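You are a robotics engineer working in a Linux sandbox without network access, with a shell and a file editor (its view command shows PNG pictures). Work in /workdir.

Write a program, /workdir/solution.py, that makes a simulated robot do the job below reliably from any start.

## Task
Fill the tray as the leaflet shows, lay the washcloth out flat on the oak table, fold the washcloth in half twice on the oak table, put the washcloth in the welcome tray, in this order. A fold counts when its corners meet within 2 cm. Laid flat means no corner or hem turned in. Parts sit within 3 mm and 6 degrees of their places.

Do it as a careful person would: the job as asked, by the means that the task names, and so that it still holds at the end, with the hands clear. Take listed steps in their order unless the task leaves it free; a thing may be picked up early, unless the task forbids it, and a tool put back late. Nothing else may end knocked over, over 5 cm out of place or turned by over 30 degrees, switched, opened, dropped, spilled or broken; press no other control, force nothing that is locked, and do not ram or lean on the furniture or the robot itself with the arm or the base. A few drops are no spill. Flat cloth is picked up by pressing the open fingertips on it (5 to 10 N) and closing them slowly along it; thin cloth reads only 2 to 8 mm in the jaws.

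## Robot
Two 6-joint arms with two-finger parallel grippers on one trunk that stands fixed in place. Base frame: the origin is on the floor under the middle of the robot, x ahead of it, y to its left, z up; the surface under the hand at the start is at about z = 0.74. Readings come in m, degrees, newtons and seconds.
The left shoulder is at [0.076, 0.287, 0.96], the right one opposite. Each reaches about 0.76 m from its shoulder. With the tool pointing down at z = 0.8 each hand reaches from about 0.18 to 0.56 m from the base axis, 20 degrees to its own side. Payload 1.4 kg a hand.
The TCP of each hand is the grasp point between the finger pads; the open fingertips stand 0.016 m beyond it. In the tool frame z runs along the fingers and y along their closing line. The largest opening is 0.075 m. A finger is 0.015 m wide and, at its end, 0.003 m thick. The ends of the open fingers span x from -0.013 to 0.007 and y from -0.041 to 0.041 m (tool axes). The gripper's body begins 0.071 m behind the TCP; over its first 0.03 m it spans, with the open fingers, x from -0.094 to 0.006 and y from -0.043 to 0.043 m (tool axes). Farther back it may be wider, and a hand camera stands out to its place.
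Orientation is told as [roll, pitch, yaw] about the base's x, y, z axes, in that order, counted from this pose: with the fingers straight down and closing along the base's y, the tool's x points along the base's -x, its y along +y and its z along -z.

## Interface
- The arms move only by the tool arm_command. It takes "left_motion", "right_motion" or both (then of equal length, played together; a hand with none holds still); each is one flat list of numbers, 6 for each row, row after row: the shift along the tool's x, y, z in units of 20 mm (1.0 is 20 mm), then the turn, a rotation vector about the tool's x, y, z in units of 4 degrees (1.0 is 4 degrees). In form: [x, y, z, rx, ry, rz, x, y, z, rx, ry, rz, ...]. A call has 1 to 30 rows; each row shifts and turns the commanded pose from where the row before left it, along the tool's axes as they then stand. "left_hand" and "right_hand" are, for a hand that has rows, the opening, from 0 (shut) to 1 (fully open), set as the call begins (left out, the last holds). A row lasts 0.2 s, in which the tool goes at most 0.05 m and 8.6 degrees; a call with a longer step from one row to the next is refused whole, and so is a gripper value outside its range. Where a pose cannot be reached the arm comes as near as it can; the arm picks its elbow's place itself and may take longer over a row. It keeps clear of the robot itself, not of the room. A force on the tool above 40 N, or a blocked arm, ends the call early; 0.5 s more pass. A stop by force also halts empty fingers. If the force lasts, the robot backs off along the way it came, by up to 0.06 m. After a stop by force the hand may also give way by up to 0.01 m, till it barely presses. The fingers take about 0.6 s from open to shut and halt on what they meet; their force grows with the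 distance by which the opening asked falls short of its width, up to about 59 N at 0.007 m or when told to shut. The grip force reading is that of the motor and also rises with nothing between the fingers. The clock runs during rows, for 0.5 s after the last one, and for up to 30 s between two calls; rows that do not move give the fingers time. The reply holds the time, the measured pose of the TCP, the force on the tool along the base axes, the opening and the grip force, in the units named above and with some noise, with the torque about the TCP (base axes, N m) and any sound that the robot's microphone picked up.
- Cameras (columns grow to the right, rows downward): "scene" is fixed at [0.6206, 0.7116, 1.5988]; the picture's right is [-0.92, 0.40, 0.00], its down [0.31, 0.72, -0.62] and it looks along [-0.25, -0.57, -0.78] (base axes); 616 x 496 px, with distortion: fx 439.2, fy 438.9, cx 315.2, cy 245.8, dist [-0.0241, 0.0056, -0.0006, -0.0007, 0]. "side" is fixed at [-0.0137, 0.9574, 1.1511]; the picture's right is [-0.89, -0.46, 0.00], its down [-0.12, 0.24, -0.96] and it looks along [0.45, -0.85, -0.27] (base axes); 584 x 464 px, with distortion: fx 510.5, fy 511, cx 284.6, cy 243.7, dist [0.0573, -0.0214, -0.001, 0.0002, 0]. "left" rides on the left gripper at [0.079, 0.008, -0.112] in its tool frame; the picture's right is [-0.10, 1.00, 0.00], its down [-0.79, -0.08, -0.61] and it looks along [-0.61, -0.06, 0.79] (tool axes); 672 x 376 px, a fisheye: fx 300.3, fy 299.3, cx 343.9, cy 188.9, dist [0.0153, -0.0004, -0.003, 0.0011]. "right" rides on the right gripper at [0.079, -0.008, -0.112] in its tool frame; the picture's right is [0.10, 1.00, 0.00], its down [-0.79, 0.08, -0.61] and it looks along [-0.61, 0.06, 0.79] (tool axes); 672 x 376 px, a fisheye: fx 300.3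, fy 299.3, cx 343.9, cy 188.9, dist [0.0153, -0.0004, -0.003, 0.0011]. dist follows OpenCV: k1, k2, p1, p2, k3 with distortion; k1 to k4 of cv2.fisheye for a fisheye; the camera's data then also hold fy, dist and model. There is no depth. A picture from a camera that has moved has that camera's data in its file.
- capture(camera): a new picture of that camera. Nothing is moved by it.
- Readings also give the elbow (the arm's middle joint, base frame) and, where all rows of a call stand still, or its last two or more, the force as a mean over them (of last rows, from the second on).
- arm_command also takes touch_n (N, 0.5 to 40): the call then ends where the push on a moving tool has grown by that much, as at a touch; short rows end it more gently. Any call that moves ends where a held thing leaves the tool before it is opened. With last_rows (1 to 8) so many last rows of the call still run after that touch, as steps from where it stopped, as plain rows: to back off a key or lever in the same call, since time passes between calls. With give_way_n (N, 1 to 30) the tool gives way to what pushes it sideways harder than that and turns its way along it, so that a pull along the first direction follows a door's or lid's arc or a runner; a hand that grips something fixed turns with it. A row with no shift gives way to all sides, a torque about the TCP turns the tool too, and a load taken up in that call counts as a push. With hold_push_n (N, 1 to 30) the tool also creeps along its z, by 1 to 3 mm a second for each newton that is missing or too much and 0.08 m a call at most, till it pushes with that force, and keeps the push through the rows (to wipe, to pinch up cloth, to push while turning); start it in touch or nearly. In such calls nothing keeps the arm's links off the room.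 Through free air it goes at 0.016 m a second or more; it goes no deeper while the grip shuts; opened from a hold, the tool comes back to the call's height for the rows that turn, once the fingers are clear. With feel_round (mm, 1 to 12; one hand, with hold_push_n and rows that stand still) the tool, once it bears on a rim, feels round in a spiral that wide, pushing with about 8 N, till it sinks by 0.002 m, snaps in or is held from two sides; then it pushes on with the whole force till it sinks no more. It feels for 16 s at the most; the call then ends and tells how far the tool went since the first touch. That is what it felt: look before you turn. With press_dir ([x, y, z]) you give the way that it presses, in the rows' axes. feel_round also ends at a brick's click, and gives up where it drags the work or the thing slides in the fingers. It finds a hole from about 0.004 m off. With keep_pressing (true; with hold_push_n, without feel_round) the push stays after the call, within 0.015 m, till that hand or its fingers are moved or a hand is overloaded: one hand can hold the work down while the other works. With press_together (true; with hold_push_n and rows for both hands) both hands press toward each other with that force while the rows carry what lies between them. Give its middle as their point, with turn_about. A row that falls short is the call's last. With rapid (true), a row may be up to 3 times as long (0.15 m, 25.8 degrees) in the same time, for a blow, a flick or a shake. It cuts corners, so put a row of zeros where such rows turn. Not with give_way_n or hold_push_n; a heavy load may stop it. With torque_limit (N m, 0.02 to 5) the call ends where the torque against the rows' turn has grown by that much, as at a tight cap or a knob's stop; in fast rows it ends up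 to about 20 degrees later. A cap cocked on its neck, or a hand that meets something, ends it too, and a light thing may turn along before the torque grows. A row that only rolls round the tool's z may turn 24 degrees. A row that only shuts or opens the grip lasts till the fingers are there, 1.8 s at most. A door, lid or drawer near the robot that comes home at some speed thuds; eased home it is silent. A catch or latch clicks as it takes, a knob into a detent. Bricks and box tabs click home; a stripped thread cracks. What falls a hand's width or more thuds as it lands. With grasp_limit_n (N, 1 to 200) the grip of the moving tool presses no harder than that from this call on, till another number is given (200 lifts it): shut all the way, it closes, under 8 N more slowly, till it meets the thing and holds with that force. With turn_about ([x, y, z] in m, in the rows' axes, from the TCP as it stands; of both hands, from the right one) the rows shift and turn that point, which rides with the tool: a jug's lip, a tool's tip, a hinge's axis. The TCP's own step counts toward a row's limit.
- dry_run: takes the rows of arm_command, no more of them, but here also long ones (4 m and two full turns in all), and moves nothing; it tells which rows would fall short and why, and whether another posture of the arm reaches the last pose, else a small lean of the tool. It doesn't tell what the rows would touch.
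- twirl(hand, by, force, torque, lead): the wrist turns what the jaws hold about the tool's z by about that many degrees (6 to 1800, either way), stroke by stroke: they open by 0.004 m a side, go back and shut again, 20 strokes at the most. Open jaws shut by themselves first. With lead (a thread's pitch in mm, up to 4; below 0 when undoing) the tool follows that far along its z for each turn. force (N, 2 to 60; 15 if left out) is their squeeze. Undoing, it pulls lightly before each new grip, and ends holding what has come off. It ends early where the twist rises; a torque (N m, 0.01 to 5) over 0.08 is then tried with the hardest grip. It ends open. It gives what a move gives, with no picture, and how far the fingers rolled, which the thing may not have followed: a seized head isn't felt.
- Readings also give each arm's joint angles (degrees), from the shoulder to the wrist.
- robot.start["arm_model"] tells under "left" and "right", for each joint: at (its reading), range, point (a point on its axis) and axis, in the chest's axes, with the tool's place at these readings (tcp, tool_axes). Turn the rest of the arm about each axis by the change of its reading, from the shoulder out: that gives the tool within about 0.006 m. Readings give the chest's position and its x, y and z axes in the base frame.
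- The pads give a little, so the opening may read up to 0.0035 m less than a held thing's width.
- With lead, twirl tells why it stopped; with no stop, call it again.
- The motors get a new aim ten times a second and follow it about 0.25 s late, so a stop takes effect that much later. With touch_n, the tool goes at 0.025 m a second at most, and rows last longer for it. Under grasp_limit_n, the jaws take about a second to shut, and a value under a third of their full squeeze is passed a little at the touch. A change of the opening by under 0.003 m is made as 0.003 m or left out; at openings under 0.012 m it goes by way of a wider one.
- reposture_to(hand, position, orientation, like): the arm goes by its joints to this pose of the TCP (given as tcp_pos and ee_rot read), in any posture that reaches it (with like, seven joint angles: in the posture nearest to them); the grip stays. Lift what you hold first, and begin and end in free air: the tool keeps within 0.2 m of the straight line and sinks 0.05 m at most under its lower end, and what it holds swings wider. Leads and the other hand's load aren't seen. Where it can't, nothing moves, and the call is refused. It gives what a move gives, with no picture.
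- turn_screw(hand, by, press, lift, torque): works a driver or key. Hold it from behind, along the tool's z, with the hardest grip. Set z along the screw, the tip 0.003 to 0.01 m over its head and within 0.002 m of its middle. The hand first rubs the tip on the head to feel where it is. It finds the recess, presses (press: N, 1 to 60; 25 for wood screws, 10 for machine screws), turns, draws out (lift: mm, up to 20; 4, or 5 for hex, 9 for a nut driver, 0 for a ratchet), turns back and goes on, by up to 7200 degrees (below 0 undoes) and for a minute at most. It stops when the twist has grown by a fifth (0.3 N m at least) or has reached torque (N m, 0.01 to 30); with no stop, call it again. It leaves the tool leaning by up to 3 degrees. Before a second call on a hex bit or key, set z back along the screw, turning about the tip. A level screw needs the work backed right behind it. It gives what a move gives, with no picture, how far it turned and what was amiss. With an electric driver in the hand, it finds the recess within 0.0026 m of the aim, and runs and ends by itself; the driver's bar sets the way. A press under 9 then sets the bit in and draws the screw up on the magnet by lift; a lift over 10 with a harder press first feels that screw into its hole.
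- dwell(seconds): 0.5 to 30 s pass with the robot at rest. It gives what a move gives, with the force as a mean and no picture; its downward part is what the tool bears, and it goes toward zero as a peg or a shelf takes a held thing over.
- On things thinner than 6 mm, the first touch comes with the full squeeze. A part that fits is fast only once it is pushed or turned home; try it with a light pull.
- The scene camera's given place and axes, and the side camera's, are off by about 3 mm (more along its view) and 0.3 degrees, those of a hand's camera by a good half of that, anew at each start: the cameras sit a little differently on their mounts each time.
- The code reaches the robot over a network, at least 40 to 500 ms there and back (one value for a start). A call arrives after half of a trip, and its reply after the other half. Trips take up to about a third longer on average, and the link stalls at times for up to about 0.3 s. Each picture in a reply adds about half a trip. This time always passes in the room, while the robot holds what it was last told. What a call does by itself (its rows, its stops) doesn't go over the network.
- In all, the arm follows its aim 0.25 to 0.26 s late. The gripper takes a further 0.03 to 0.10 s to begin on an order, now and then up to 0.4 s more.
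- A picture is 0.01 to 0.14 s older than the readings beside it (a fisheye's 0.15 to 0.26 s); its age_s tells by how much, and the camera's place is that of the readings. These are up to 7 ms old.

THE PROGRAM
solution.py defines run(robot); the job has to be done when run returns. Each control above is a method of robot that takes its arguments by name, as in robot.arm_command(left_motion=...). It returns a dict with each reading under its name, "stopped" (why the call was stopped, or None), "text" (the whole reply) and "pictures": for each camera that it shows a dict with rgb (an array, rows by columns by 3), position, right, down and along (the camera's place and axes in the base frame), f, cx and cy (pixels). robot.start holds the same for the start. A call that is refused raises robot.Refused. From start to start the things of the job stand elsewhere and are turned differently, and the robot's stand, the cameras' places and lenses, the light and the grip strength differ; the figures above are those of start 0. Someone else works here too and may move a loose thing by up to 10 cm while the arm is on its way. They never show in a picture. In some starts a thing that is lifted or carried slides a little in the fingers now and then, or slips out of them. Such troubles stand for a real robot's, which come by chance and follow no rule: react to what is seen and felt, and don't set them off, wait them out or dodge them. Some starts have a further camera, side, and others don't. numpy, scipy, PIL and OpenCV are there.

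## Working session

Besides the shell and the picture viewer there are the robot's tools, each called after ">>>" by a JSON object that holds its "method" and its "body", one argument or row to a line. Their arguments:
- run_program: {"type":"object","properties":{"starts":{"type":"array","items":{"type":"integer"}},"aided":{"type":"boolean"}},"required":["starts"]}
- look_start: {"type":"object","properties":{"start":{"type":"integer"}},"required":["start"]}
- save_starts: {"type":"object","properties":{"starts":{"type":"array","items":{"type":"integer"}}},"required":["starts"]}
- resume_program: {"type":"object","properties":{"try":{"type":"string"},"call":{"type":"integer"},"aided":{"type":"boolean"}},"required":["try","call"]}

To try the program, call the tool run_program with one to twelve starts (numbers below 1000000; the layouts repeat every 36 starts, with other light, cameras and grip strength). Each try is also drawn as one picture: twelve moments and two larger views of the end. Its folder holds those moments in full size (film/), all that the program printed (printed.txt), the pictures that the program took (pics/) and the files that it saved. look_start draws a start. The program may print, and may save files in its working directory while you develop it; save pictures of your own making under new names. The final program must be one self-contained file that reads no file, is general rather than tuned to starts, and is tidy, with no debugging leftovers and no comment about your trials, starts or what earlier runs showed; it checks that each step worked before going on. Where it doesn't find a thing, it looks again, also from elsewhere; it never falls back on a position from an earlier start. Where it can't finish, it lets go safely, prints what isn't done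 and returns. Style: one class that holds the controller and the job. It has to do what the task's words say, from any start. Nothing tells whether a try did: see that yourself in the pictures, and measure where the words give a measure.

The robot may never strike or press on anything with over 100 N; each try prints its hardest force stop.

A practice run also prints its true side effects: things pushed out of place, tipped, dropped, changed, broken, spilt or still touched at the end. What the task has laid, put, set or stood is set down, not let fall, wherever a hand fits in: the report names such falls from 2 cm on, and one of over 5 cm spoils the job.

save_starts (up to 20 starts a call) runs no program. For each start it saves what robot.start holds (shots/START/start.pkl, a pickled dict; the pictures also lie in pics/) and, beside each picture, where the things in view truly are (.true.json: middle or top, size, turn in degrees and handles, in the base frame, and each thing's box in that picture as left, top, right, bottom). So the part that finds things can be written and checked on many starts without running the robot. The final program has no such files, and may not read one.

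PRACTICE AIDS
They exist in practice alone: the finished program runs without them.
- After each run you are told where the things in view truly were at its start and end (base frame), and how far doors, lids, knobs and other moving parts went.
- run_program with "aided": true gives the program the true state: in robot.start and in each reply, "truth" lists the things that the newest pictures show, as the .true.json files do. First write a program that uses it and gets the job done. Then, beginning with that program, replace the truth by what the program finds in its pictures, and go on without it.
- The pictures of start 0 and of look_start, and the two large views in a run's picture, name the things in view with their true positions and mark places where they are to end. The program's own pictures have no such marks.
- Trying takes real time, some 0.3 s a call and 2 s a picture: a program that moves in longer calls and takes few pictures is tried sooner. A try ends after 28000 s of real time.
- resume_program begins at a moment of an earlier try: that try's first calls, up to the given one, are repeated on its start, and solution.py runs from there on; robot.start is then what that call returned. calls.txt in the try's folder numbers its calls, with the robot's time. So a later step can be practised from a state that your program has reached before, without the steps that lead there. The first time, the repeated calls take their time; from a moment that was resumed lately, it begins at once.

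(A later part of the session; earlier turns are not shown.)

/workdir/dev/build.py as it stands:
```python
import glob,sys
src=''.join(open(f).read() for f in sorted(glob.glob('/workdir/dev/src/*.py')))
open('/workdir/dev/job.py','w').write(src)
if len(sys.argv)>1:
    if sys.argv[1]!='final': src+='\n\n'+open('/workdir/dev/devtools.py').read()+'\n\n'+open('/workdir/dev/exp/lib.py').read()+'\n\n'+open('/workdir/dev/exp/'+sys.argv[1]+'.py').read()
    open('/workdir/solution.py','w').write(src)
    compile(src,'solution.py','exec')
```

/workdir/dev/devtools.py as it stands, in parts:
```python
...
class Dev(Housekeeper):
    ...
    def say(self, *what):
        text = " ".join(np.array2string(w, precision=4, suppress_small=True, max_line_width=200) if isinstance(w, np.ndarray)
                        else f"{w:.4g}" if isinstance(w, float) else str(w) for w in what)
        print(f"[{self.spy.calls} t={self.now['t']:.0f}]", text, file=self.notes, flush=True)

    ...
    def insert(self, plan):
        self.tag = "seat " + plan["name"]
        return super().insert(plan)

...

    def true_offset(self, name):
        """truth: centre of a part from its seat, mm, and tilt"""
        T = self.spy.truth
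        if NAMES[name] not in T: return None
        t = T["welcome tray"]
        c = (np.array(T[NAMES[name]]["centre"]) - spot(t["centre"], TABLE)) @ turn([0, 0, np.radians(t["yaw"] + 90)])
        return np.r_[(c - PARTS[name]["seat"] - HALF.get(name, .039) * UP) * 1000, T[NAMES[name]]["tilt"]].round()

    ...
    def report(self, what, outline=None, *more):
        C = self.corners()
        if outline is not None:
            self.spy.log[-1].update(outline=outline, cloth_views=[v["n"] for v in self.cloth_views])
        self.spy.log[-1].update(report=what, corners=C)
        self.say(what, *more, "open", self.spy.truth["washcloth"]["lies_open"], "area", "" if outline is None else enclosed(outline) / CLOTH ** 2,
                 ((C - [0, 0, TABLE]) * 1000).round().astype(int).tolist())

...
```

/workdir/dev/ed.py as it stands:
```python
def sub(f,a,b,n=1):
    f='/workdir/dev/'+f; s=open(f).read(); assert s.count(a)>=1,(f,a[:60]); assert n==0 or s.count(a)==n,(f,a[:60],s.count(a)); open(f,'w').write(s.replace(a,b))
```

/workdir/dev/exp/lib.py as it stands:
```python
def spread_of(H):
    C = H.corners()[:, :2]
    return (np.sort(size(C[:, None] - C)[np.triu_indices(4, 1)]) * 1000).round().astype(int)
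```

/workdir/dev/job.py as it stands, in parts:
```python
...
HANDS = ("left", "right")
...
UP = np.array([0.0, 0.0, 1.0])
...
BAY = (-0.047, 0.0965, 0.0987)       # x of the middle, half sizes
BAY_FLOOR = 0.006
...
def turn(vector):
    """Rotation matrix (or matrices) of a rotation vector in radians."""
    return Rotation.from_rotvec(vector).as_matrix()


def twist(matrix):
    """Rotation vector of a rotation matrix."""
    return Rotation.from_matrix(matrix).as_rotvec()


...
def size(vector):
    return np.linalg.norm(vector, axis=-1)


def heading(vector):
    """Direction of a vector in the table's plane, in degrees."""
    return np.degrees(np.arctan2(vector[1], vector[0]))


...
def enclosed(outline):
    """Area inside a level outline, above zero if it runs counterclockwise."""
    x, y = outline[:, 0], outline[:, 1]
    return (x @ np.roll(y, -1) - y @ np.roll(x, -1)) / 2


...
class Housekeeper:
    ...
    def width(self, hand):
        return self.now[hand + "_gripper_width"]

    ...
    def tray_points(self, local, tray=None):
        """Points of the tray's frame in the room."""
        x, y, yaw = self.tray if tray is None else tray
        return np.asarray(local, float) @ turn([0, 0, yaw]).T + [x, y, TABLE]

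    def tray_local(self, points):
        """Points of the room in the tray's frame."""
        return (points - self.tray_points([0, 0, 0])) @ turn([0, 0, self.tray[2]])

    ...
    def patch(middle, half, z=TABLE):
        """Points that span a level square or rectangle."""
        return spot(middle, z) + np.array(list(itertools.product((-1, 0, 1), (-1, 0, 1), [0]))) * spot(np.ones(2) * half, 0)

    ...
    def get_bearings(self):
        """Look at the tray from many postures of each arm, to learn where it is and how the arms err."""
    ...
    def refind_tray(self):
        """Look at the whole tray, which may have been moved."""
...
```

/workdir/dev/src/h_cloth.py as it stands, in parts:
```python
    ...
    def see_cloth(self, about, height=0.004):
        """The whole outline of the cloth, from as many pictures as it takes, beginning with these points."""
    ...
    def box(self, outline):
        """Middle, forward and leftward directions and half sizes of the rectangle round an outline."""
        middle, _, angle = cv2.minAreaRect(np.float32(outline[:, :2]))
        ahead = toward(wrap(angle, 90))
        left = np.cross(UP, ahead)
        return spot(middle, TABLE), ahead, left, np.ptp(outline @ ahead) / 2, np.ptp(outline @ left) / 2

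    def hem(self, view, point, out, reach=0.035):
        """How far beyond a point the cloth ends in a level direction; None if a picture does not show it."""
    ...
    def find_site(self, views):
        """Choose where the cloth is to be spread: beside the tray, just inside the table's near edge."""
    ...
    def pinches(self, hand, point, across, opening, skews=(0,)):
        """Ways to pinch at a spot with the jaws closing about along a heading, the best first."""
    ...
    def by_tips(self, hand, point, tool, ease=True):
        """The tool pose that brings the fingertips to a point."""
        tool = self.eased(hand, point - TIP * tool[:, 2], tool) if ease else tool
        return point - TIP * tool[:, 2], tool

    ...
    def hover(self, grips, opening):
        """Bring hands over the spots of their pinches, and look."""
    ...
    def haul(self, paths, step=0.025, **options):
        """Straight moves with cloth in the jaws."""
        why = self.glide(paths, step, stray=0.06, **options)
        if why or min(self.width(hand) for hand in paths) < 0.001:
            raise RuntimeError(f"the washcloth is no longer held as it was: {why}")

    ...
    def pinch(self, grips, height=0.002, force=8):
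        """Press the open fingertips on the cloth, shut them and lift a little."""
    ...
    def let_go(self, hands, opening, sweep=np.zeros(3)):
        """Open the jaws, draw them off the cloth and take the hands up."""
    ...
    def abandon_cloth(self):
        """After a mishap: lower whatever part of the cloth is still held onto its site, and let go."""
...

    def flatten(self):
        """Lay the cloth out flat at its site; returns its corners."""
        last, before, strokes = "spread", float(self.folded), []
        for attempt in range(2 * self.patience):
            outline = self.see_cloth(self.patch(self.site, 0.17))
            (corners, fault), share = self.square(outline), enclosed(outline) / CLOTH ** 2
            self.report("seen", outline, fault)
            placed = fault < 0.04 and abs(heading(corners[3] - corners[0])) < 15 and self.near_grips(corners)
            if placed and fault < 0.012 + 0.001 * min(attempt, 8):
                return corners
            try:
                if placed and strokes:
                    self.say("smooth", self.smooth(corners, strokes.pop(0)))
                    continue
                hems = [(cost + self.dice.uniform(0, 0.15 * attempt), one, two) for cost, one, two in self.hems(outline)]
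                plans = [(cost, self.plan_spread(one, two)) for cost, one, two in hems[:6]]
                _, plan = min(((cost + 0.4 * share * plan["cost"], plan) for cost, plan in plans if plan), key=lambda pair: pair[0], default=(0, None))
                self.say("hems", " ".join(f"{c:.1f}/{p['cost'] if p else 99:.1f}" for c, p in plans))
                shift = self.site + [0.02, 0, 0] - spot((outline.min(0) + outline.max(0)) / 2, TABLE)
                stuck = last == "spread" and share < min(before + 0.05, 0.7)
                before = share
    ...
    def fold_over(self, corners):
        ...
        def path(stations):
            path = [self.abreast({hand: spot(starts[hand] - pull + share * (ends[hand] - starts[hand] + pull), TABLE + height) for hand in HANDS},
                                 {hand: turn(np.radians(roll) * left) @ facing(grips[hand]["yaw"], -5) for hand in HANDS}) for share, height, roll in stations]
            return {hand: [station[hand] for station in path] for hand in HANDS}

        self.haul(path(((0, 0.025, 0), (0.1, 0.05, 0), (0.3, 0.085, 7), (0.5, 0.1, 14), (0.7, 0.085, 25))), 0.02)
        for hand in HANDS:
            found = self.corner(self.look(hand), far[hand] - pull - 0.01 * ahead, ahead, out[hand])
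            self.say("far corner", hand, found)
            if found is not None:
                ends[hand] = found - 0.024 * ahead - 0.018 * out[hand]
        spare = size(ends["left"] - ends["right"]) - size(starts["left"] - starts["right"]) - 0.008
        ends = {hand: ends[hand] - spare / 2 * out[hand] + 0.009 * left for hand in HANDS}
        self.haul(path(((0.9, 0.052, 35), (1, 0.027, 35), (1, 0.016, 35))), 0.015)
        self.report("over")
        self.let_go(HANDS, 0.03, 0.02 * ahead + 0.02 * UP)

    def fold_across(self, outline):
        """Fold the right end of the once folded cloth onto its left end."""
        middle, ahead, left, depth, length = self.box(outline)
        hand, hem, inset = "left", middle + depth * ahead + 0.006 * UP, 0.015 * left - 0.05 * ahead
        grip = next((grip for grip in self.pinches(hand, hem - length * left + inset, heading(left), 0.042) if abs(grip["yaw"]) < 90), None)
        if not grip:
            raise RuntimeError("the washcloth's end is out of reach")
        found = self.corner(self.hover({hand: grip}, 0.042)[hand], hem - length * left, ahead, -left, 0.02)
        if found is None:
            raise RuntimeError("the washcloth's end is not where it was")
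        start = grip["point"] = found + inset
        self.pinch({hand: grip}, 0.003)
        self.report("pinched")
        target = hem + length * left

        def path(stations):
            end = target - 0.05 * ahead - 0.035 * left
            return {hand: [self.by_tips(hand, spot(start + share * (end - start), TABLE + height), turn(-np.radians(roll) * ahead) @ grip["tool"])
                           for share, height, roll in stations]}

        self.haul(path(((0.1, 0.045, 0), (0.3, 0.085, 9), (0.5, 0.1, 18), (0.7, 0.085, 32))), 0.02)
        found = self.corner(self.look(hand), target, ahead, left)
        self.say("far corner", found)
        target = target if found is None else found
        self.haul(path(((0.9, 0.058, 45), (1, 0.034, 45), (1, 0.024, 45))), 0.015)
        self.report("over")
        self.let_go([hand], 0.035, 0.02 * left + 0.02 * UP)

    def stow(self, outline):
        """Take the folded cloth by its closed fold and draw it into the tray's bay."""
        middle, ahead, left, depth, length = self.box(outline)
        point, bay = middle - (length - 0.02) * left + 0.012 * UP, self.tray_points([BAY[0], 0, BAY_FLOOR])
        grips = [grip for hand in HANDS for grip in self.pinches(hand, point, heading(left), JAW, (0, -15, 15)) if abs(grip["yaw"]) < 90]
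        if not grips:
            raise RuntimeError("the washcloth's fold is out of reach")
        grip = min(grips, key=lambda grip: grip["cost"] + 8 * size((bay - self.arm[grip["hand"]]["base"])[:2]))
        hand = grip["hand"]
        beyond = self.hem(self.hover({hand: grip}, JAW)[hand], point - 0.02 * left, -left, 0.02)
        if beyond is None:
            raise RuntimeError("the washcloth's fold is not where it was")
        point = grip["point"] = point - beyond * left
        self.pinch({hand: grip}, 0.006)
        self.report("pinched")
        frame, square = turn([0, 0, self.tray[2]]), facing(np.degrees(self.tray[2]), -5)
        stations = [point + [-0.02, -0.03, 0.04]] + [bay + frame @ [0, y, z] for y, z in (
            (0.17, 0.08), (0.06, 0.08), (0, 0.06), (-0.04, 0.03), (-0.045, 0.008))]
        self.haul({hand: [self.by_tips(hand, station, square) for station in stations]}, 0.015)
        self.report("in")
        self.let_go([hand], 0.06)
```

>>> {"method": "resume_program", "body": {
  "try": "028_start17",
  "call": 107,
  "aided": true
}}

```text
start 17: the program ran to its end; ended at 271 s after 30 calls; force stops 0; side effects: none; picture: runs/033_start17/film.png
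truly, at the start (base frame, m): monoi flask middle [0.579, -0.193, 0.779], turned 50.0 degrees; lotion flask middle [0.238, -0.337, 0.779], turned 94.0 degrees; bath salts flask middle [0.526, -0.335, 0.779], turned 87.0 degrees; guest soap middle [0.435, -0.325, 0.752], turned 42.0 degrees; bud vase middle [0.576, -0.28, 0.764], turned -15.0 degrees; tiare flower middle [0.54, 0.001, 0.751], turned -44.0 degrees; washcloth middle [0.31, 0.102, 0.757], its own corners [[0.272, 0.199, 0.743], [0.342, 0.12, 0.743], [0.435, 0.008, 0.743], [0.185, 0.052, 0.743]], 39% lying open; oak table top [0.525, 0.375, 0.74], turned -90.0 degrees; welcome tray top [0.333, -0.175, 0.746], turned -90.0 degrees; flower block middle [0.575, 0.055, 0.754], turned -90.0 degrees; welcome tray middle [0.38, -0.175, 0.751], turned -90.0 degrees
truly, at the end (base frame, m): monoi flask middle [0.579, -0.193, 0.779], turned 50.0 degrees; lotion flask middle [0.238, -0.337, 0.779], turned 94.0 degrees; bath salts flask middle [0.526, -0.335, 0.779], turned 87.0 degrees; guest soap middle [0.435, -0.325, 0.752], turned 42.0 degrees; bud vase middle [0.576, -0.28, 0.764], turned -15.0 degrees; tiare flower middle [0.568, -0.009, 0.751], turned -176.0 degrees; washcloth middle [0.346, -0.167, 0.76], its own corners [[0.409, -0.091, 0.749], [0.402, -0.1, 0.77], [0.408, -0.09, 0.763], [0.411, -0.089, 0.757]], 25% lying open; oak table top [0.525, 0.375, 0.74], turned -90.0 degrees; welcome tray top [0.334, -0.184, 0.746], turned -88.0 degrees; welcome tray middle [0.381, -0.182, 0.751], turned -88.0 degrees; flower block middle [0.575, 0.055, 0.754], turned -90.0 degrees; orange t-shirt middle [0.412, 0.599, 0.766], its own corners (two of the hem, then the upper outer ends) [[0.43, 0.591, 0.741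], [0.396, 0.65, 0.741], [0.374, 0.686, 0.745], [0.479, 0.526, 0.741]], the middle of its top edge [0.412, 0.714, 0.741], 24% lying open; leaflet middle [0.758, -0.169, 0.873], turned -89.0 degrees
folded [5 7] [5 0] [ 2 -8] z [10 18 23  3] max 15 at [483 284] open 0.26 w 75 75
held [5 7] [6 0] [ 3 -9] z [11 19 24  3] max 16 at [483 269] open 0.21 w 75 12
from [ 95 322   6] 7.74671936035157 -34.99999999999999
leg [-21.  -2.] [6 7] [5 0] [ 1 -7] z [10 18 23  3] max 15 at [407  56] open 0.21 w 75 11
leg [-21.   1.] [1 3] [-4  2] [-15  -6] z [11 18 31  3] max 18 at [414 -22] open 0.19 w 75 11
leg [-22.   0.] [1 1] [-2 -1] [-10 -11] z [34 41 48 21] max 16 at [407 -53] open 0.2 w 75 11
leg [-22.   1.] [2 1] [-1  0] [-9 -9] z [17 23 29  9] max 15 at [ 415 -107] open 0.21 w 75 11
stowed [2 2] [-1  1] [-7 -9] z [17 23 30  9] max 14 at [414 -88] open 0.25 w 75 75
box [11  9] 5 [152 148] 0.93
cpu 2 MB 182 t 270.1 calls 137
```

```bash
cd /workdir/dev; cat > /tmp/e.py <<'E'
from ed import sub
f='src/h_cloth.py'
s=open(f).read()
a=s.index('    def stow')
s=s[:a]+'''    def layers(self, outline):
        """How many times a cloth with this outline is neatly folded: 2, 1, or else 0."""
        _, _, _, depth, length = self.box(outline)
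        neat = enclosed(outline) > 0.85 * 4 * depth * length and 0.14 < 2 * depth < 0.17
        return neat * (2 * (0.14 < 2 * length < 0.172) + (0.285 < 2 * length < 0.322))

    def fold_twice(self):
        """Lay the cloth out flat and fold it twice, beginning anew where a fold goes wrong."""
        done = tries = 0
        for _ in range(self.patience):
            corners = None if done else self.flatten()
            try:
                self.fold_across(outline) if done else self.fold_over(corners)
            except RuntimeError as trouble:
                self.say("TROUBLE", trouble)
                self.abandon_cloth()
            outline = self.see_cloth(self.patch((0.45, self.site[1] + 0.07 * done), (0.1, 0.17 - 0.07 * done)), 0.008 + 0.004 * done)
            count = self.layers(outline)
            self.report(f"fold{done + 1}", outline, np.array(self.box(outline)[3:]) * 2000, count)
            if count == 2 and done:
                return
            tries = tries + 1 if done else 0
            done = int(count == 1 and tries < 3)
        raise RuntimeError("the washcloth is not folded")

    def draw_in(self, outline):
        """Take the folded cloth by its closed fold and draw it, as flat as can be, over the rim into the tray's bay."""
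        middle, ahead, left, _, length = self.box(outline)
        point, frame = middle - (length - 0.0185) * left + 0.012 * UP, turn([0, 0, self.tray[2]])
        bay = self.tray_points([BAY[0], 0, BAY_FLOOR])
        x, y, _ = (point - bay) @ frame
        stations = [(point + 0.006 * UP - 0.01 * left, 0)] * int(y > 0.15) + [(bay + frame @ [share * x, run, rise], -4 - swing * x) for share, run, rise, swing in (
            (0.4, 0.24, 0.012, 220), (0.05, 0.17, 0.024, 120), (0, 0.135, 0.034, 30), (0, 0.07, 0.034, 0), (0, 0.03, 0.018, 0),
            (0, -0.03, 0.012, 0), (0, -0.06, 0.008, 0)) if run < max(y - 0.02, -0.05)]
        grips = [grip for hand in HANDS for grip in self.pinches(hand, point, heading(left), 0.073, (0, -15, 15)) if abs(grip["yaw"]) < 90]
        for grip in grips:
            grip["square"] = frame @ turn(np.radians(-heading(ahead)) * UP) @ grip["tool"]
            grip["cost"] += 3 * size(twist(self.by_tips(grip["hand"], stations[-1][0], grip["square"])[1] @ grip["square"].T))
            grip["cost"] += 8 * size((bay - self.arm[grip["hand"]]["base"])[:2])
        if not grips:
            raise RuntimeError("the washcloth's fold is out of reach")
        grip = min(grips, key=lambda grip: grip["cost"])
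        hand = grip["hand"]
        beyond = self.hem(self.hover({hand: grip}, 0.073)[hand], point - 0.0185 * left, -left, 0.02)
        if beyond is None:
            raise RuntimeError("the washcloth's fold is not where it was")
        grip["point"] = point - beyond * left
        self.pinch({hand: grip}, 0.006)
        self.report("pinched", None, hand, np.degrees(np.arcsin(grip["tool"][2, 0])), x, y)
        if self.width(hand) < 0.008:
            raise RuntimeError("the fingers have not caught all layers of the washcloth")
        self.haul({hand: [self.by_tips(hand, station, turn(np.radians(yaw) * UP) @ grip["square"]) for station, yaw in stations]}, 0.015)
        self.report("in")
        self.let_go([hand], 0.06)

    def stow(self):
        """Put the folded cloth into the tray's bay."""
        about = self.patch((0.45, self.site[1] + 0.07), 0.1)
        for attempt in range(self.patience):
            self.refind_tray()
            outline = self.see_cloth(about, 0.018 if attempt else 0.012)
            beyond = (abs(self.tray_local(outline)[:, :2] - (BAY[0], 0)) - BAY[1:]).max()
            self.report("stowed" if attempt else "before", outline, np.array(self.box(outline)[3:]) * 2000, beyond, heading(self.box(outline)[1]))
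            if beyond < 0.004 * attempt:
                return
            try:
                self.draw_in(outline)
                about = self.patch(self.tray_points([BAY[0], 0, 0]), 0.11)
            except RuntimeError as trouble:
                self.say("TROUBLE", trouble)
                self.abandon_cloth()
        raise RuntimeError("the washcloth is not in the tray")
'''
open(f,'w').write(s)
sub(f,'''            self.say("far corner", hand, found)''','''            self.say("far corner", hand, found)
            self.spy.log[-1].update(found=found)''')
sub(f,'''        self.say("far corner", found)''','''        self.say("far corner", found)
        self.spy.log[-1].update(found=found)''')
E
python3 -c "import sys; sys.path.insert(0,'.'); exec(open('/tmp/e.py').read())"
cat > exp/cloth.py <<'E'
def experiment(H):
    H.tag = "cal"
    H.patience = 6
    views = H.get_bearings()
    H.find_site(views)
    del views
    H.say("edge", H.edge, H.edge - H.tray[0], H.site)
    H.fold_twice()
    print("folded", spread_of(H)[-1], "t", round(H.now["t"]), end=" ")
    H.tag = "stow"
    H.stow()
    print("stowed", spread_of(H)[-1], end=" ")
E
python3 - <<'E'
from ed import sub
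sub('devtools.py','''    def true_offset(''','''    def flatten(self):
        self.tag = "flatten"
        return super().flatten()

    def fold_over(self, *a):
        self.tag = "fold1"
        return super().fold_over(*a)

    def fold_across(self, *a):
        self.tag = "fold2"
        return super().fold_across(*a)

    def true_offset(''')
E
python3 build.py cloth
```

```text
(no output)
```

>>> {"method": "run_program", "body": {
  "starts": [0,1,11,12,16,17,19,23,24,28,33,34],
  "aided": true
}}

```text
start 0: the program ran to its end; ended at 415 s after 197 calls; force stops 0; side effects: welcome monoi on the floor; welcome salts on the floor; picture: runs/034_start0/film.png
truly, at the start (base frame, m): monoi flask middle [0.43, -0.341, 0.779], turned -104.0 degrees; lotion flask middle [0.261, -0.349, 0.779], turned 59.0 degrees; bath salts flask middle [0.318, -0.346, 0.779], turned 75.0 degrees; guest soap middle [0.608, -0.24, 0.752], turned -160.0 degrees; bud vase middle [0.591, -0.013, 0.764], turned -142.0 degrees; tiare flower middle [0.58, -0.112, 0.751], turned 138.0 degrees; washcloth middle [0.373, 0.149, 0.758], its own corners [[0.385, 0.245, 0.743], [0.411, 0.144, 0.743], [0.427, -0.003, 0.754], [0.255, 0.192, 0.743]], 38% lying open; oak table top [0.525, 0.375, 0.74], turned -90.0 degrees; welcome tray top [0.333, -0.175, 0.746], turned -90.0 degrees; welcome tray middle [0.38, -0.175, 0.751], turned -90.0 degrees; flower block middle [0.575, 0.055, 0.754], turned -90.0 degrees
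truly, at the end (base frame, m): monoi flask middle [0.464, -0.879, 0.015], turned -179.0 degrees; lotion flask middle [0.265, -0.377, 0.779], turned 38.0 degrees; bath salts flask middle [0.41, -0.803, 0.015], turned 159.0 degrees; guest soap middle [0.612, -0.237, 0.752], turned -156.0 degrees; bud vase middle [0.591, -0.013, 0.764], turned -142.0 degrees; tiare flower middle [0.58, -0.112, 0.751], turned 138.0 degrees; washcloth middle [0.331, -0.167, 0.754], its own corners [[0.384, -0.075, 0.743], [0.383, -0.092, 0.769], [0.385, -0.093, 0.759], [0.381, -0.085, 0.757]], 24% lying open; oak table top [0.525, 0.375, 0.74], turned -90.0 degrees; welcome tray top [0.403, -0.338, 0.746], turned -52.0 degrees; orange t-shirt middle [0.412, 0.599, 0.766], its own corners (two of the hem, then the upper outer ends) [[0.43, 0.591, 0.741], [0.396, 0.65, 0.741], [0.374, 0.686, 0.745], [0.479, 0.526, 0.741]], the middle of its top edge [0.412, 0.714, 0.741], 24% lying open; welcome tray middle [0.44, -0.309, 0.751], turned -52.0 degrees; flower block middle [0.575, 0.055, 0.754], turned -90.0 degrees
folded 7 t 271 Traceback (most recent call last):
  File "solution.py", line 2401, in run
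  File "solution.py", line 2423, in experiment
  File "solution.py", line 2216, in stow
RuntimeError: the washcloth is not in the tray
cpu 17 MB 190 t 415.3 calls 197

start 1: the program ran to its end; ended at 475 s after 182 calls; force stops 0; side effects: none; picture: runs/034_start1/film.png
truly, at the start (base frame, m): monoi flask middle [0.455, -0.381, 0.779], turned 1.0 degrees; lotion flask middle [0.398, -0.388, 0.779], turned -7.0 degrees; bath salts flask middle [0.281, -0.31, 0.779], turned -104.0 degrees; guest soap middle [0.535, -0.388, 0.752], turned -165.0 degrees; bud vase middle [0.626, -0.401, 0.764], turned -44.0 degrees; tiare flower middle [0.675, 0.135, 0.751], turned -84.0 degrees; washcloth middle [0.449, 0.02, 0.758], its own corners [[0.414, 0.113, 0.743], [0.476, 0.035, 0.743], [0.573, -0.05, 0.743], [0.416, 0.014, 0.768]], 33% lying open; oak table top [0.625, 0.325, 0.74], turned -90.0 degrees; welcome tray top [0.433, -0.225, 0.746], turned -90.0 degrees
truly, at the end (base frame, m): monoi flask middle [0.455, -0.381, 0.779], turned 1.0 degrees; lotion flask middle [0.398, -0.388, 0.779], turned -7.0 degrees; bath salts flask middle [0.281, -0.31, 0.779], turned -104.0 degrees; guest soap middle [0.535, -0.388, 0.752], turned -165.0 degrees; bud vase middle [0.626, -0.401, 0.764], turned -44.0 degrees; tiare flower middle [0.597, 0.19, 0.751], turned 179.0 degrees; washcloth middle [0.444, -0.231, 0.759], its own corners [[0.525, -0.179, 0.758], [0.529, -0.178, 0.767], [0.522, -0.188, 0.772], [0.518, -0.161, 0.753]], 26% lying open; oak table top [0.625, 0.325, 0.74], turned -90.0 degrees; welcome tray top [0.43, -0.232, 0.746], turned -91.0 degrees; welcome tray middle [0.477, -0.232, 0.751], turned -91.0 degrees; orange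 t-shirt middle [0.512, 0.549, 0.766], its own corners (two of the hem, then the upper outer ends) [[0.53, 0.541, 0.741], [0.496, 0.599, 0.741], [0.474, 0.636, 0.745], [0.579, 0.476, 0.741]], the middle of its top edge [0.512, 0.664, 0.741], 24% lying open; leaflet middle [0.833, -0.221, 0.873], turned -88.0 degrees; flower block middle [0.675, 0.005, 0.754], turned -90.0 degrees
folded 15 t 393 stowed 27 cpu 16 MB 191 t 472.3 calls 182

start 11: the program ran to its end; ended at 833 s after 350 calls; force stops 0; side effects: none; picture: runs/034_start11/film.png
truly, at the start (base frame, m): monoi flask middle [0.467, -0.387, 0.779], turned -178.0 degrees; lotion flask middle [0.309, -0.372, 0.779], turned 171.0 degrees; bath salts flask middle [0.617, -0.367, 0.779], turned -23.0 degrees; guest soap middle [0.585, -0.244, 0.752], turned -172.0 degrees; bud vase middle [0.555, 0.098, 0.764], turned 54.0 degrees; tiare flower middle [0.586, -0.145, 0.751], turned -169.0 degrees; washcloth middle [0.324, 0.032, 0.761], its own corners [[0.337, 0.119, 0.743], [0.343, 0.019, 0.742], [0.397, -0.079, 0.744], [0.25, 0.1, 0.756]], 26% lying open; oak table top [0.525, 0.325, 0.74], turned -90.0 degrees; welcome tray top [0.333, -0.225, 0.746], turned -90.0 degrees; flower block middle [0.575, 0.005, 0.754], turned -90.0 degrees; welcome tray middle [0.38, -0.225, 0.751], turned -90.0 degrees
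truly, at the end (base frame, m): monoi flask middle [0.467, -0.387, 0.779], turned -178.0 degrees; lotion flask middle [0.309, -0.372, 0.779], turned 171.0 degrees; bath salts flask middle [0.617, -0.367, 0.779], turned -23.0 degrees; guest soap middle [0.585, -0.244, 0.752], turned -172.0 degrees; bud vase middle [0.555, 0.098, 0.764], turned 54.0 degrees; tiare flower middle [0.592, -0.146, 0.751], turned -169.0 degrees; washcloth middle [0.35, -0.23, 0.76], its own corners [[0.412, -0.16, 0.765], [0.427, -0.161, 0.759], [0.426, -0.148, 0.749], [0.392, -0.175, 0.779]], 27% lying open; oak table top [0.525, 0.325, 0.74], turned -90.0 degrees; welcome tray top [0.333, -0.225, 0.746], turned -90.0 degrees; welcome tray middle [0.38, -0.225, 0.751], turned -90.0 degrees; orange t-shirt middle [0.412, 0.549, 0.766], its own corners (two of the hem, then the upper outer ends) [[0.43, 0.541, 0.741], [0.396, 0.6, 0.741], [0.374, 0.636, 0.745], [0.478, 0.476, 0.741]], the middle of its top edge [0.412, 0.664, 0.741], 24% lying open; flower block middle [0.575, 0.005, 0.754], turned -90.0 degrees; leaflet middle [0.758, -0.167, 0.873], turned -91.0 degrees
folded 28 t 742 stowed 43 cpu 29 MB 199 t 831.3 calls 350

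start 12: the program ran to its end; ended at 467 s after 218 calls; force stops 0; side effects: none; picture: runs/034_start12/film.png
truly, at the start (base frame, m): monoi flask middle [0.389, -0.305, 0.779], turned -141.0 degrees; lotion flask middle [0.259, -0.265, 0.779], turned 72.0 degrees; bath salts flask middle [0.322, -0.304, 0.779], turned -97.0 degrees; guest soap middle [0.648, -0.25, 0.752], turned -68.0 degrees; bud vase middle [0.641, -0.039, 0.764], turned 138.0 degrees; tiare flower middle [0.607, 0.055, 0.751], turned 80.0 degrees; washcloth middle [0.421, 0.178, 0.758], its own corners [[0.395, 0.275, 0.743], [0.454, 0.191, 0.743], [0.534, 0.079, 0.768], [0.299, 0.177, 0.743]], 35% lying open; oak table top [0.575, 0.425, 0.74], turned -90.0 degrees; welcome tray top [0.383, -0.125, 0.746], turned -90.0 degrees; welcome tray middle [0.43, -0.125, 0.751], turned -90.0 degrees
truly, at the end (base frame, m): monoi flask middle [0.405, -0.339, 0.779], turned -166.0 degrees; lotion flask middle [0.259, -0.265, 0.779], turned 72.0 degrees; bath salts flask middle [0.331, -0.338, 0.779], turned -124.0 degrees; guest soap middle [0.655, -0.248, 0.752], turned -78.0 degrees; bud vase middle [0.641, -0.039, 0.764], turned 138.0 degrees; tiare flower middle [0.483, -0.015, 0.773], turned 76.0 degrees; washcloth middle [0.414, -0.224, 0.76], its own corners [[0.436, -0.123, 0.752], [0.436, -0.145, 0.775], [0.452, -0.132, 0.764], [0.459, -0.134, 0.76]], 26% lying open; oak table top [0.575, 0.425, 0.74], turned -90.0 degrees; welcome tray top [0.415, -0.207, 0.746], turned -70.0 degrees; orange t-shirt middle [0.462, 0.649, 0.766], its own corners (two of the hem, then the upper outer ends) [[0.48, 0.641, 0.741], [0.446, 0.7, 0.741], [0.424, 0.736, 0.745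], [0.528, 0.576, 0.741]], the middle of its top edge [0.462, 0.764, 0.741], 24% lying open; welcome tray middle [0.459, -0.191, 0.751], turned -70.0 degrees
folded 21 t 384 stowed 25 cpu 19 MB 195 t 465.4 calls 218

start 16: the program ran to its end; ended at 456 s after 202 calls; force stops 0; side effects: none; picture: runs/034_start16/film.png
truly, at the start (base frame, m): monoi flask middle [0.318, -0.378, 0.779], turned -18.0 degrees; lotion flask middle [0.44, -0.362, 0.779], turned -6.0 degrees; bath salts flask middle [0.382, -0.385, 0.779], turned -161.0 degrees; guest soap middle [0.645, -0.076, 0.752], turned 95.0 degrees; bud vase middle [0.642, -0.308, 0.764], turned 112.0 degrees; tiare flower middle [0.649, -0.163, 0.751], turned -24.0 degrees; washcloth middle [0.47, 0.032, 0.761], its own corners [[0.443, 0.117, 0.743], [0.497, 0.035, 0.743], [0.583, -0.055, 0.743], [0.41, 0.073, 0.749]], 24% lying open; oak table top [0.575, 0.325, 0.74], turned -90.0 degrees; welcome tray top [0.383, -0.225, 0.746], turned -90.0 degrees; welcome tray middle [0.43, -0.225, 0.751], turned -90.0 degrees; flower block middle [0.625, 0.005, 0.754], turned -90.0 degrees
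truly, at the end (base frame, m): monoi flask middle [0.318, -0.378, 0.779], turned -18.0 degrees; lotion flask middle [0.44, -0.362, 0.779], turned -6.0 degrees; bath salts flask middle [0.382, -0.385, 0.779], turned -161.0 degrees; guest soap middle [0.645, -0.076, 0.752], turned 95.0 degrees; bud vase middle [0.642, -0.308, 0.764], turned 112.0 degrees; tiare flower middle [0.649, -0.163, 0.751], turned -24.0 degrees; washcloth middle [0.392, -0.248, 0.759], its own corners [[0.467, -0.184, 0.758], [0.472, -0.194, 0.758], [0.464, -0.204, 0.776], [0.473, -0.187, 0.754]], 26% lying open; oak table top [0.575, 0.325, 0.74], turned -90.0 degrees; welcome tray top [0.377, -0.235, 0.746], turned -92.0 degrees; welcome tray middle [0.424, -0.237, 0.751], turned -92.0 degrees; flower block middle [0.625, 0.005, 0.754], turned -90.0 degrees; orange t-shirt middle [0.462, 0.549, 0.766], its own corners (two of the hem, then the upper outer ends) [[0.48, 0.541, 0.741], [0.446, 0.599, 0.741], [0.424, 0.636, 0.745], [0.529, 0.476, 0.741]], the middle of its top edge [0.462, 0.664, 0.741], 24% lying open; leaflet middle [0.807, -0.164, 0.873], turned -89.0 degrees
folded 18 t 394 stowed 20 cpu 18 MB 193 t 454.2 calls 202

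start 17: the program ran to its end; ended at 326 s after 153 calls; force stops 0; side effects: none; picture: runs/034_start17/film.png
truly, at the start (base frame, m): monoi flask middle [0.579, -0.193, 0.779], turned 50.0 degrees; lotion flask middle [0.238, -0.337, 0.779], turned 94.0 degrees; bath salts flask middle [0.526, -0.335, 0.779], turned 87.0 degrees; guest soap middle [0.435, -0.325, 0.752], turned 42.0 degrees; bud vase middle [0.576, -0.28, 0.764], turned -15.0 degrees; tiare flower middle [0.54, 0.001, 0.751], turned -44.0 degrees; washcloth middle [0.31, 0.102, 0.757], its own corners [[0.272, 0.199, 0.743], [0.342, 0.12, 0.743], [0.435, 0.008, 0.743], [0.185, 0.052, 0.743]], 39% lying open; oak table top [0.525, 0.375, 0.74], turned -90.0 degrees; welcome tray top [0.333, -0.175, 0.746], turned -90.0 degrees; flower block middle [0.575, 0.055, 0.754], turned -90.0 degrees; welcome tray middle [0.38, -0.175, 0.751], turned -90.0 degrees
truly, at the end (base frame, m): monoi flask middle [0.579, -0.193, 0.779], turned 50.0 degrees; lotion flask middle [0.238, -0.337, 0.779], turned 94.0 degrees; bath salts flask middle [0.526, -0.335, 0.779], turned 87.0 degrees; guest soap middle [0.435, -0.325, 0.752], turned 42.0 degrees; bud vase middle [0.576, -0.28, 0.764], turned -15.0 degrees; tiare flower middle [0.574, -0.008, 0.751], turned -176.0 degrees; washcloth middle [0.339, -0.167, 0.759], its own corners [[0.417, -0.099, 0.751], [0.396, -0.096, 0.768], [0.416, -0.1, 0.765], [0.41, -0.101, 0.758]], 25% lying open; oak table top [0.525, 0.375, 0.74], turned -90.0 degrees; welcome tray top [0.334, -0.184, 0.746], turned -88.0 degrees; orange t-shirt middle [0.412, 0.599, 0.766], its own corners (two of the hem, then the upper outer ends) [[0.43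, 0.591, 0.741], [0.396, 0.65, 0.741], [0.374, 0.686, 0.745], [0.479, 0.526, 0.741]], the middle of its top edge [0.412, 0.714, 0.741], 24% lying open; welcome tray middle [0.381, -0.183, 0.751], turned -88.0 degrees
folded 33 t 283 stowed 21 cpu 15 MB 195 t 325.2 calls 153

start 19: the program ran to its end; ended at 434 s after 219 calls; force stops 0; side effects: welcome lotion on the floor; welcome salts on the floor; picture: runs/034_start19/film.png
truly, at the start (base frame, m): monoi flask middle [0.664, -0.312, 0.779], turned 22.0 degrees; lotion flask middle [0.275, -0.351, 0.779], turned 57.0 degrees; bath salts flask middle [0.357, -0.331, 0.779], turned 105.0 degrees; guest soap middle [0.496, -0.353, 0.752], turned 153.0 degrees; bud vase middle [0.574, -0.184, 0.764], turned 83.0 degrees; tiare flower middle [0.496, -0.015, 0.751], turned -79.0 degrees; washcloth middle [0.379, 0.179, 0.762], its own corners [[0.394, 0.265, 0.743], [0.398, 0.164, 0.743], [0.447, 0.071, 0.745], [0.307, 0.245, 0.756]], 25% lying open; oak table top [0.525, 0.375, 0.74], turned -90.0 degrees; welcome tray top [0.333, -0.175, 0.746], turned -90.0 degrees; flower block middle [0.575, 0.055, 0.754], turned -90.0 degrees; welcome tray middle [0.38, -0.175, 0.751], turned -90.0 degrees
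truly, at the end (base frame, m): monoi flask middle [0.664, -0.312, 0.779], turned 22.0 degrees; lotion flask middle [0.295, -0.618, 0.039], turned 32.0 degrees; bath salts flask middle [0.419, -1.435, 0.015], turned -168.0 degrees; guest soap middle [0.529, -0.397, 0.752], turned 130.0 degrees; bud vase middle [0.574, -0.184, 0.764], turned 83.0 degrees; tiare flower middle [0.619, -0.021, 0.751], turned -23.0 degrees; washcloth middle [0.329, -0.168, 0.755], its own corners [[0.361, -0.065, 0.743], [0.38, -0.097, 0.764], [0.368, -0.086, 0.757], [0.366, -0.073, 0.753]], 26% lying open; oak table top [0.525, 0.375, 0.74], turned -90.0 degrees; welcome tray top [0.404, -0.332, 0.746], turned -50.0 degrees; welcome tray middle [0.44, -0.301, 0.751], turned -50.0 degrees; orange t-shirt middle [0.412, 0.599, 0.766], its own corners (two of the hem, then the upper outer ends) [[0.43, 0.591, 0.741], [0.396, 0.65, 0.741], [0.374, 0.686, 0.745], [0.479, 0.526, 0.741]], the middle of its top edge [0.412, 0.714, 0.741], 24% lying open; flower block middle [0.575, 0.055, 0.754], turned -90.0 degrees; leaflet middle [0.735, -0.056, 0.873], turned -89.0 degrees
folded 24 t 333 Traceback (most recent call last):
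  File "solution.py", line 2401, in run
  File "solution.py", line 2423, in experiment
  File "solution.py", line 2216, in stow
RuntimeError: the washcloth is not in the tray
cpu 19 MB 202 t 434.1 calls 219

start 23: the program ran to its end; ended at 496 s after 205 calls; force stops 0; side effects: none; picture: runs/034_start23/film.png
truly, at the start (base frame, m): monoi flask middle [0.622, -0.462, 0.779], turned 75.0 degrees; lotion flask middle [0.294, -0.433, 0.779], turned 157.0 degrees; bath salts flask middle [0.364, -0.47, 0.779], turned -92.0 degrees; guest soap middle [0.497, -0.451, 0.752], turned -54.0 degrees; bud vase middle [0.622, -0.408, 0.764], turned 75.0 degrees; tiare flower middle [0.607, -0.273, 0.751], turned 124.0 degrees; washcloth middle [0.409, 0.052, 0.76], its own corners [[0.408, 0.149, 0.743], [0.444, 0.053, 0.743], [0.449, 0.0, 0.782], [0.292, 0.087, 0.743]], 32% lying open; oak table top [0.575, 0.275, 0.74], turned -90.0 degrees; welcome tray top [0.383, -0.275, 0.746], turned -90.0 degrees; welcome tray middle [0.43, -0.275, 0.751], turned -90.0 degrees; flower block middle [0.625, -0.045, 0.754], turned -90.0 degrees
truly, at the end (base frame, m): monoi flask middle [0.622, -0.462, 0.779], turned 75.0 degrees; lotion flask middle [0.294, -0.433, 0.779], turned 157.0 degrees; bath salts flask middle [0.364, -0.47, 0.779], turned -92.0 degrees; guest soap middle [0.497, -0.451, 0.752], turned -54.0 degrees; bud vase middle [0.622, -0.408, 0.764], turned 75.0 degrees; tiare flower middle [0.607, -0.273, 0.751], turned 124.0 degrees; washcloth middle [0.392, -0.279, 0.759], its own corners [[0.465, -0.214, 0.749], [0.466, -0.225, 0.774], [0.468, -0.214, 0.765], [0.466, -0.215, 0.758]], 25% lying open; oak table top [0.575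, 0.275, 0.74], turned -90.0 degrees; welcome tray top [0.383, -0.275, 0.746], turned -90.0 degrees; welcome tray middle [0.43, -0.275, 0.751], turned -90.0 degrees; leaflet middle [0.788, -0.257, 0.873], turned -86.0 degrees; flower block middle [0.625, -0.045, 0.754], turned -90.0 degrees; orange t-shirt middle [0.462, 0.499, 0.766], its own corners (two of the hem, then the upper outer ends) [[0.48, 0.491, 0.741], [0.446, 0.549, 0.741], [0.424, 0.586, 0.745], [0.529, 0.426, 0.741]], the middle of its top edge [0.462, 0.614, 0.741], 24% lying open
folded 12 t 426 stowed 11 cpu 18 MB 190 t 494.5 calls 205

start 24: the program ran to its end; ended at 508 s after 230 calls; force stops 0; side effects: none; picture: runs/034_start24/film.png
truly, at the start (base frame, m): monoi flask middle [0.332, -0.327, 0.779], turned -62.0 degrees; lotion flask middle [0.443, -0.343, 0.779], turned -155.0 degrees; bath salts flask middle [0.633, -0.344, 0.779], turned -103.0 degrees; guest soap middle [0.682, -0.235, 0.752], turned 167.0 degrees; bud vase middle [0.575, -0.333, 0.764], turned -141.0 degrees; tiare flower middle [0.681, -0.162, 0.751], turned 152.0 degrees; washcloth middle [0.47, 0.145, 0.761], its own corners [[0.487, 0.235, 0.743], [0.489, 0.131, 0.743], [0.536, 0.029, 0.743], [0.399, 0.218, 0.758]], 25% lying open; oak table top [0.625, 0.375, 0.74], turned -90.0 degrees; welcome tray top [0.433, -0.175, 0.746], turned -90.0 degrees; welcome tray middle [0.48, -0.175, 0.751], turned -90.0 degrees
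truly, at the end (base frame, m): monoi flask middle [0.332, -0.327, 0.779], turned -62.0 degrees; lotion flask middle [0.443, -0.343, 0.779], turned -155.0 degrees; bath salts flask middle [0.633, -0.344, 0.779], turned -103.0 degrees; guest soap middle [0.682, -0.235, 0.752], turned 167.0 degrees; bud vase middle [0.575, -0.333, 0.764], turned -141.0 degrees; tiare flower middle [0.681, -0.162, 0.751], turned 152.0 degrees; washcloth middle [0.446, -0.174, 0.759], its own corners [[0.525, -0.089, 0.749], [0.505, -0.123, 0.772], [0.507, -0.113, 0.764], [0.514, -0.096, 0.756]], 28% lying open; oak table top [0.625, 0.375, 0.74], turned -90.0 degrees; welcome tray top [0.433, -0.175, 0.746], turned -90.0 degrees; welcome tray middle [0.48, -0.175, 0.751], turned -90.0 degrees; orange t-shirt middle [0.512, 0.599, 0.766], its own corners (two of the hem, then the upper outer ends) [[0.53, 0.591, 0.741], [0.496, 0.649, 0.741], [0.474, 0.686, 0.745], [0.579, 0.526, 0.741]], the middle of its top edge [0.512, 0.714, 0.741], 24% lying open; flower block middle [0.675, 0.055, 0.754], turned -90.0 degrees; leaflet middle [0.854, -0.125, 0.873], turned -90.0 degrees
folded 23 t 450 stowed 39 cpu 20 MB 196 t 506.9 calls 230

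start 28: the program ran to its end; ended at 461 s after 217 calls; force stops 0; side effects: none; picture: runs/034_start28/film.png
truly, at the start (base frame, m): monoi flask middle [0.355, -0.467, 0.779], turned -126.0 degrees; lotion flask middle [0.473, -0.441, 0.779], turned 93.0 degrees; bath salts flask middle [0.548, -0.459, 0.779], turned 92.0 degrees; guest soap middle [0.705, -0.415, 0.752], turned -77.0 degrees; bud vase middle [0.598, -0.061, 0.764], turned 26.0 degrees; tiare flower middle [0.692, -0.011, 0.751], turned -49.0 degrees; washcloth middle [0.417, -0.03, 0.76], its own corners [[0.384, 0.06, 0.743], [0.455, -0.017, 0.744], [0.53, -0.137, 0.76], [0.304, -0.04, 0.743]], 35% lying open; oak table top [0.625, 0.275, 0.74], turned -90.0 degrees; welcome tray top [0.433, -0.275, 0.746], turned -90.0 degrees; welcome tray middle [0.48, -0.275, 0.751], turned -90.0 degrees
truly, at the end (base frame, m): monoi flask middle [0.355, -0.467, 0.779], turned -126.0 degrees; lotion flask middle [0.473, -0.441, 0.779], turned 93.0 degrees; bath salts flask middle [0.548, -0.459, 0.779], turned 92.0 degrees; guest soap middle [0.705, -0.415, 0.752], turned -77.0 degrees; bud vase middle [0.598, -0.061, 0.764], turned 26.0 degrees; tiare flower middle [0.657, -0.031, 0.751], turned -72.0 degrees; washcloth middle [0.444, -0.276, 0.76], its own corners [[0.496, -0.191, 0.749], [0.516, -0.219, 0.775], [0.509, -0.203, 0.766], [0.5, -0.202, 0.756]], 26% lying open; oak table top [0.625, 0.275, 0.74], turned -90.0 degrees; welcome tray top [0.438, -0.292, 0.746], turned -85.0 degrees; welcome tray middle [0.485, -0.289, 0.751], turned -85.0 degrees; orange t-shirt middle [0.512, 0.499, 0.766], its own corners (two of the hem, then the upper outer ends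) [[0.53, 0.491, 0.741], [0.496, 0.549, 0.741], [0.474, 0.586, 0.745], [0.579, 0.426, 0.741]], the middle of its top edge [0.512, 0.614, 0.741], 24% lying open; leaflet middle [0.853, -0.206, 0.873], turned -90.0 degrees
folded 30 t 419 stowed 34 cpu 18 MB 194 t 460.7 calls 217

start 33: the program ran to its end; ended at 325 s after 164 calls; force stops 0; side effects: none; picture: runs/034_start33/film.png
truly, at the start (base frame, m): monoi flask middle [0.576, -0.339, 0.779], turned 91.0 degrees; lotion flask middle [0.275, -0.342, 0.779], turned -106.0 degrees; bath salts flask middle [0.405, -0.323, 0.779], turned -97.0 degrees; guest soap middle [0.505, -0.346, 0.752], turned -25.0 degrees; bud vase middle [0.643, -0.127, 0.764], turned -33.0 degrees; tiare flower middle [0.627, -0.029, 0.751], turned 93.0 degrees; washcloth middle [0.398, 0.068, 0.761], its own corners [[0.372, 0.152, 0.743], [0.428, 0.072, 0.743], [0.513, -0.019, 0.744], [0.339, 0.102, 0.751]], 25% lying open; oak table top [0.575, 0.375, 0.74], turned -90.0 degrees; welcome tray top [0.383, -0.175, 0.746], turned -90.0 degrees; welcome tray middle [0.43, -0.175, 0.751], turned -90.0 degrees; flower block middle [0.625, 0.055, 0.754], turned -90.0 degrees
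truly, at the end (base frame, m): monoi flask middle [0.576, -0.339, 0.779], turned 91.0 degrees; lotion flask middle [0.275, -0.342, 0.779], turned -106.0 degrees; bath salts flask middle [0.405, -0.323, 0.779], turned -97.0 degrees; guest soap middle [0.505, -0.346, 0.752], turned -25.0 degrees; bud vase middle [0.643, -0.127, 0.764], turned -33.0 degrees; tiare flower middle [0.627, -0.027, 0.751], turned 93.0 degrees; washcloth middle [0.402, -0.163, 0.759], its own corners [[0.477, -0.085, 0.749], [0.46, -0.114, 0.776], [0.477, -0.102, 0.766], [0.471, -0.088, 0.755]], 26% lying open; oak table top [0.575, 0.375, 0.74], turned -90.0 degrees; welcome tray top [0.383, -0.175, 0.746], turned -90.0 degrees; welcome tray middle [0.43, -0.175, 0.751], turned -90.0 degrees; flower block middle [0.625, 0.055, 0.754], turned -90.0 degrees; orange t-shirt middle [0.462, 0.599, 0.766], its own corners (two of the hem, then the upper outer ends) [[0.48, 0.591, 0.741], [0.446, 0.649, 0.741], [0.424, 0.686, 0.745], [0.529, 0.526, 0.741]], the middle of its top edge [0.462, 0.714, 0.741], 24% lying open; leaflet middle [0.805, -0.13, 0.873], turned -90.0 degrees
folded 19 t 273 stowed 34 cpu 16 MB 196 t 324.7 calls 164

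start 34: the program ran to its end; ended at 441 s after 187 calls; force stops 0; side effects: none; picture: runs/034_start34/film.png
truly, at the start (base frame, m): monoi flask middle [0.479, -0.466, 0.779], turned -12.0 degrees; lotion flask middle [0.283, -0.438, 0.779], turned -149.0 degrees; bath salts flask middle [0.342, -0.415, 0.779], turned -97.0 degrees; guest soap middle [0.606, -0.442, 0.752], turned 31.0 degrees; bud vase middle [0.646, -0.318, 0.764], turned -63.0 degrees; tiare flower middle [0.647, -0.25, 0.751], turned -142.0 degrees; washcloth middle [0.349, 0.058, 0.761], its own corners [[0.364, 0.147, 0.743], [0.37, 0.046, 0.743], [0.421, -0.054, 0.743], [0.283, 0.127, 0.753]], 26% lying open; oak table top [0.575, 0.275, 0.74], turned -90.0 degrees; welcome tray top [0.383, -0.275, 0.746], turned -90.0 degrees; welcome tray middle [0.43, -0.275, 0.751], turned -90.0 degrees; flower block middle [0.625, -0.045, 0.754], turned -90.0 degrees
truly, at the end (base frame, m): monoi flask middle [0.479, -0.466, 0.779], turned -12.0 degrees; lotion flask middle [0.283, -0.438, 0.779], turned -149.0 degrees; bath salts flask middle [0.342, -0.415, 0.779], turned -97.0 degrees; guest soap middle [0.606, -0.442, 0.752], turned 31.0 degrees; bud vase middle [0.646, -0.318, 0.764], turned -63.0 degrees; tiare flower middle [0.647, -0.25, 0.751], turned -142.0 degrees; washcloth middle [0.39, -0.28, 0.759], its own corners [[0.463, -0.217, 0.749], [0.46, -0.227, 0.776], [0.474, -0.217, 0.765], [0.468, -0.216, 0.755]], 26% lying open; oak table top [0.575, 0.275, 0.74], turned -90.0 degrees; welcome tray top [0.383, -0.275, 0.746], turned -90.0 degrees; welcome tray middle [0.43, -0.275, 0.751], turned -90.0 degrees; flower block middle [0.625, -0.045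, 0.754], turned -90.0 degrees; orange t-shirt middle [0.462, 0.499, 0.766], its own corners (two of the hem, then the upper outer ends) [[0.48, 0.491, 0.741], [0.446, 0.549, 0.741], [0.424, 0.586, 0.745], [0.529, 0.426, 0.741]], the middle of its top edge [0.462, 0.614, 0.741], 24% lying open; leaflet middle [0.796, -0.243, 0.873], turned -92.0 degrees
folded 20 t 372 stowed 17 cpu 17 MB 195 t 439.2 calls 187
```

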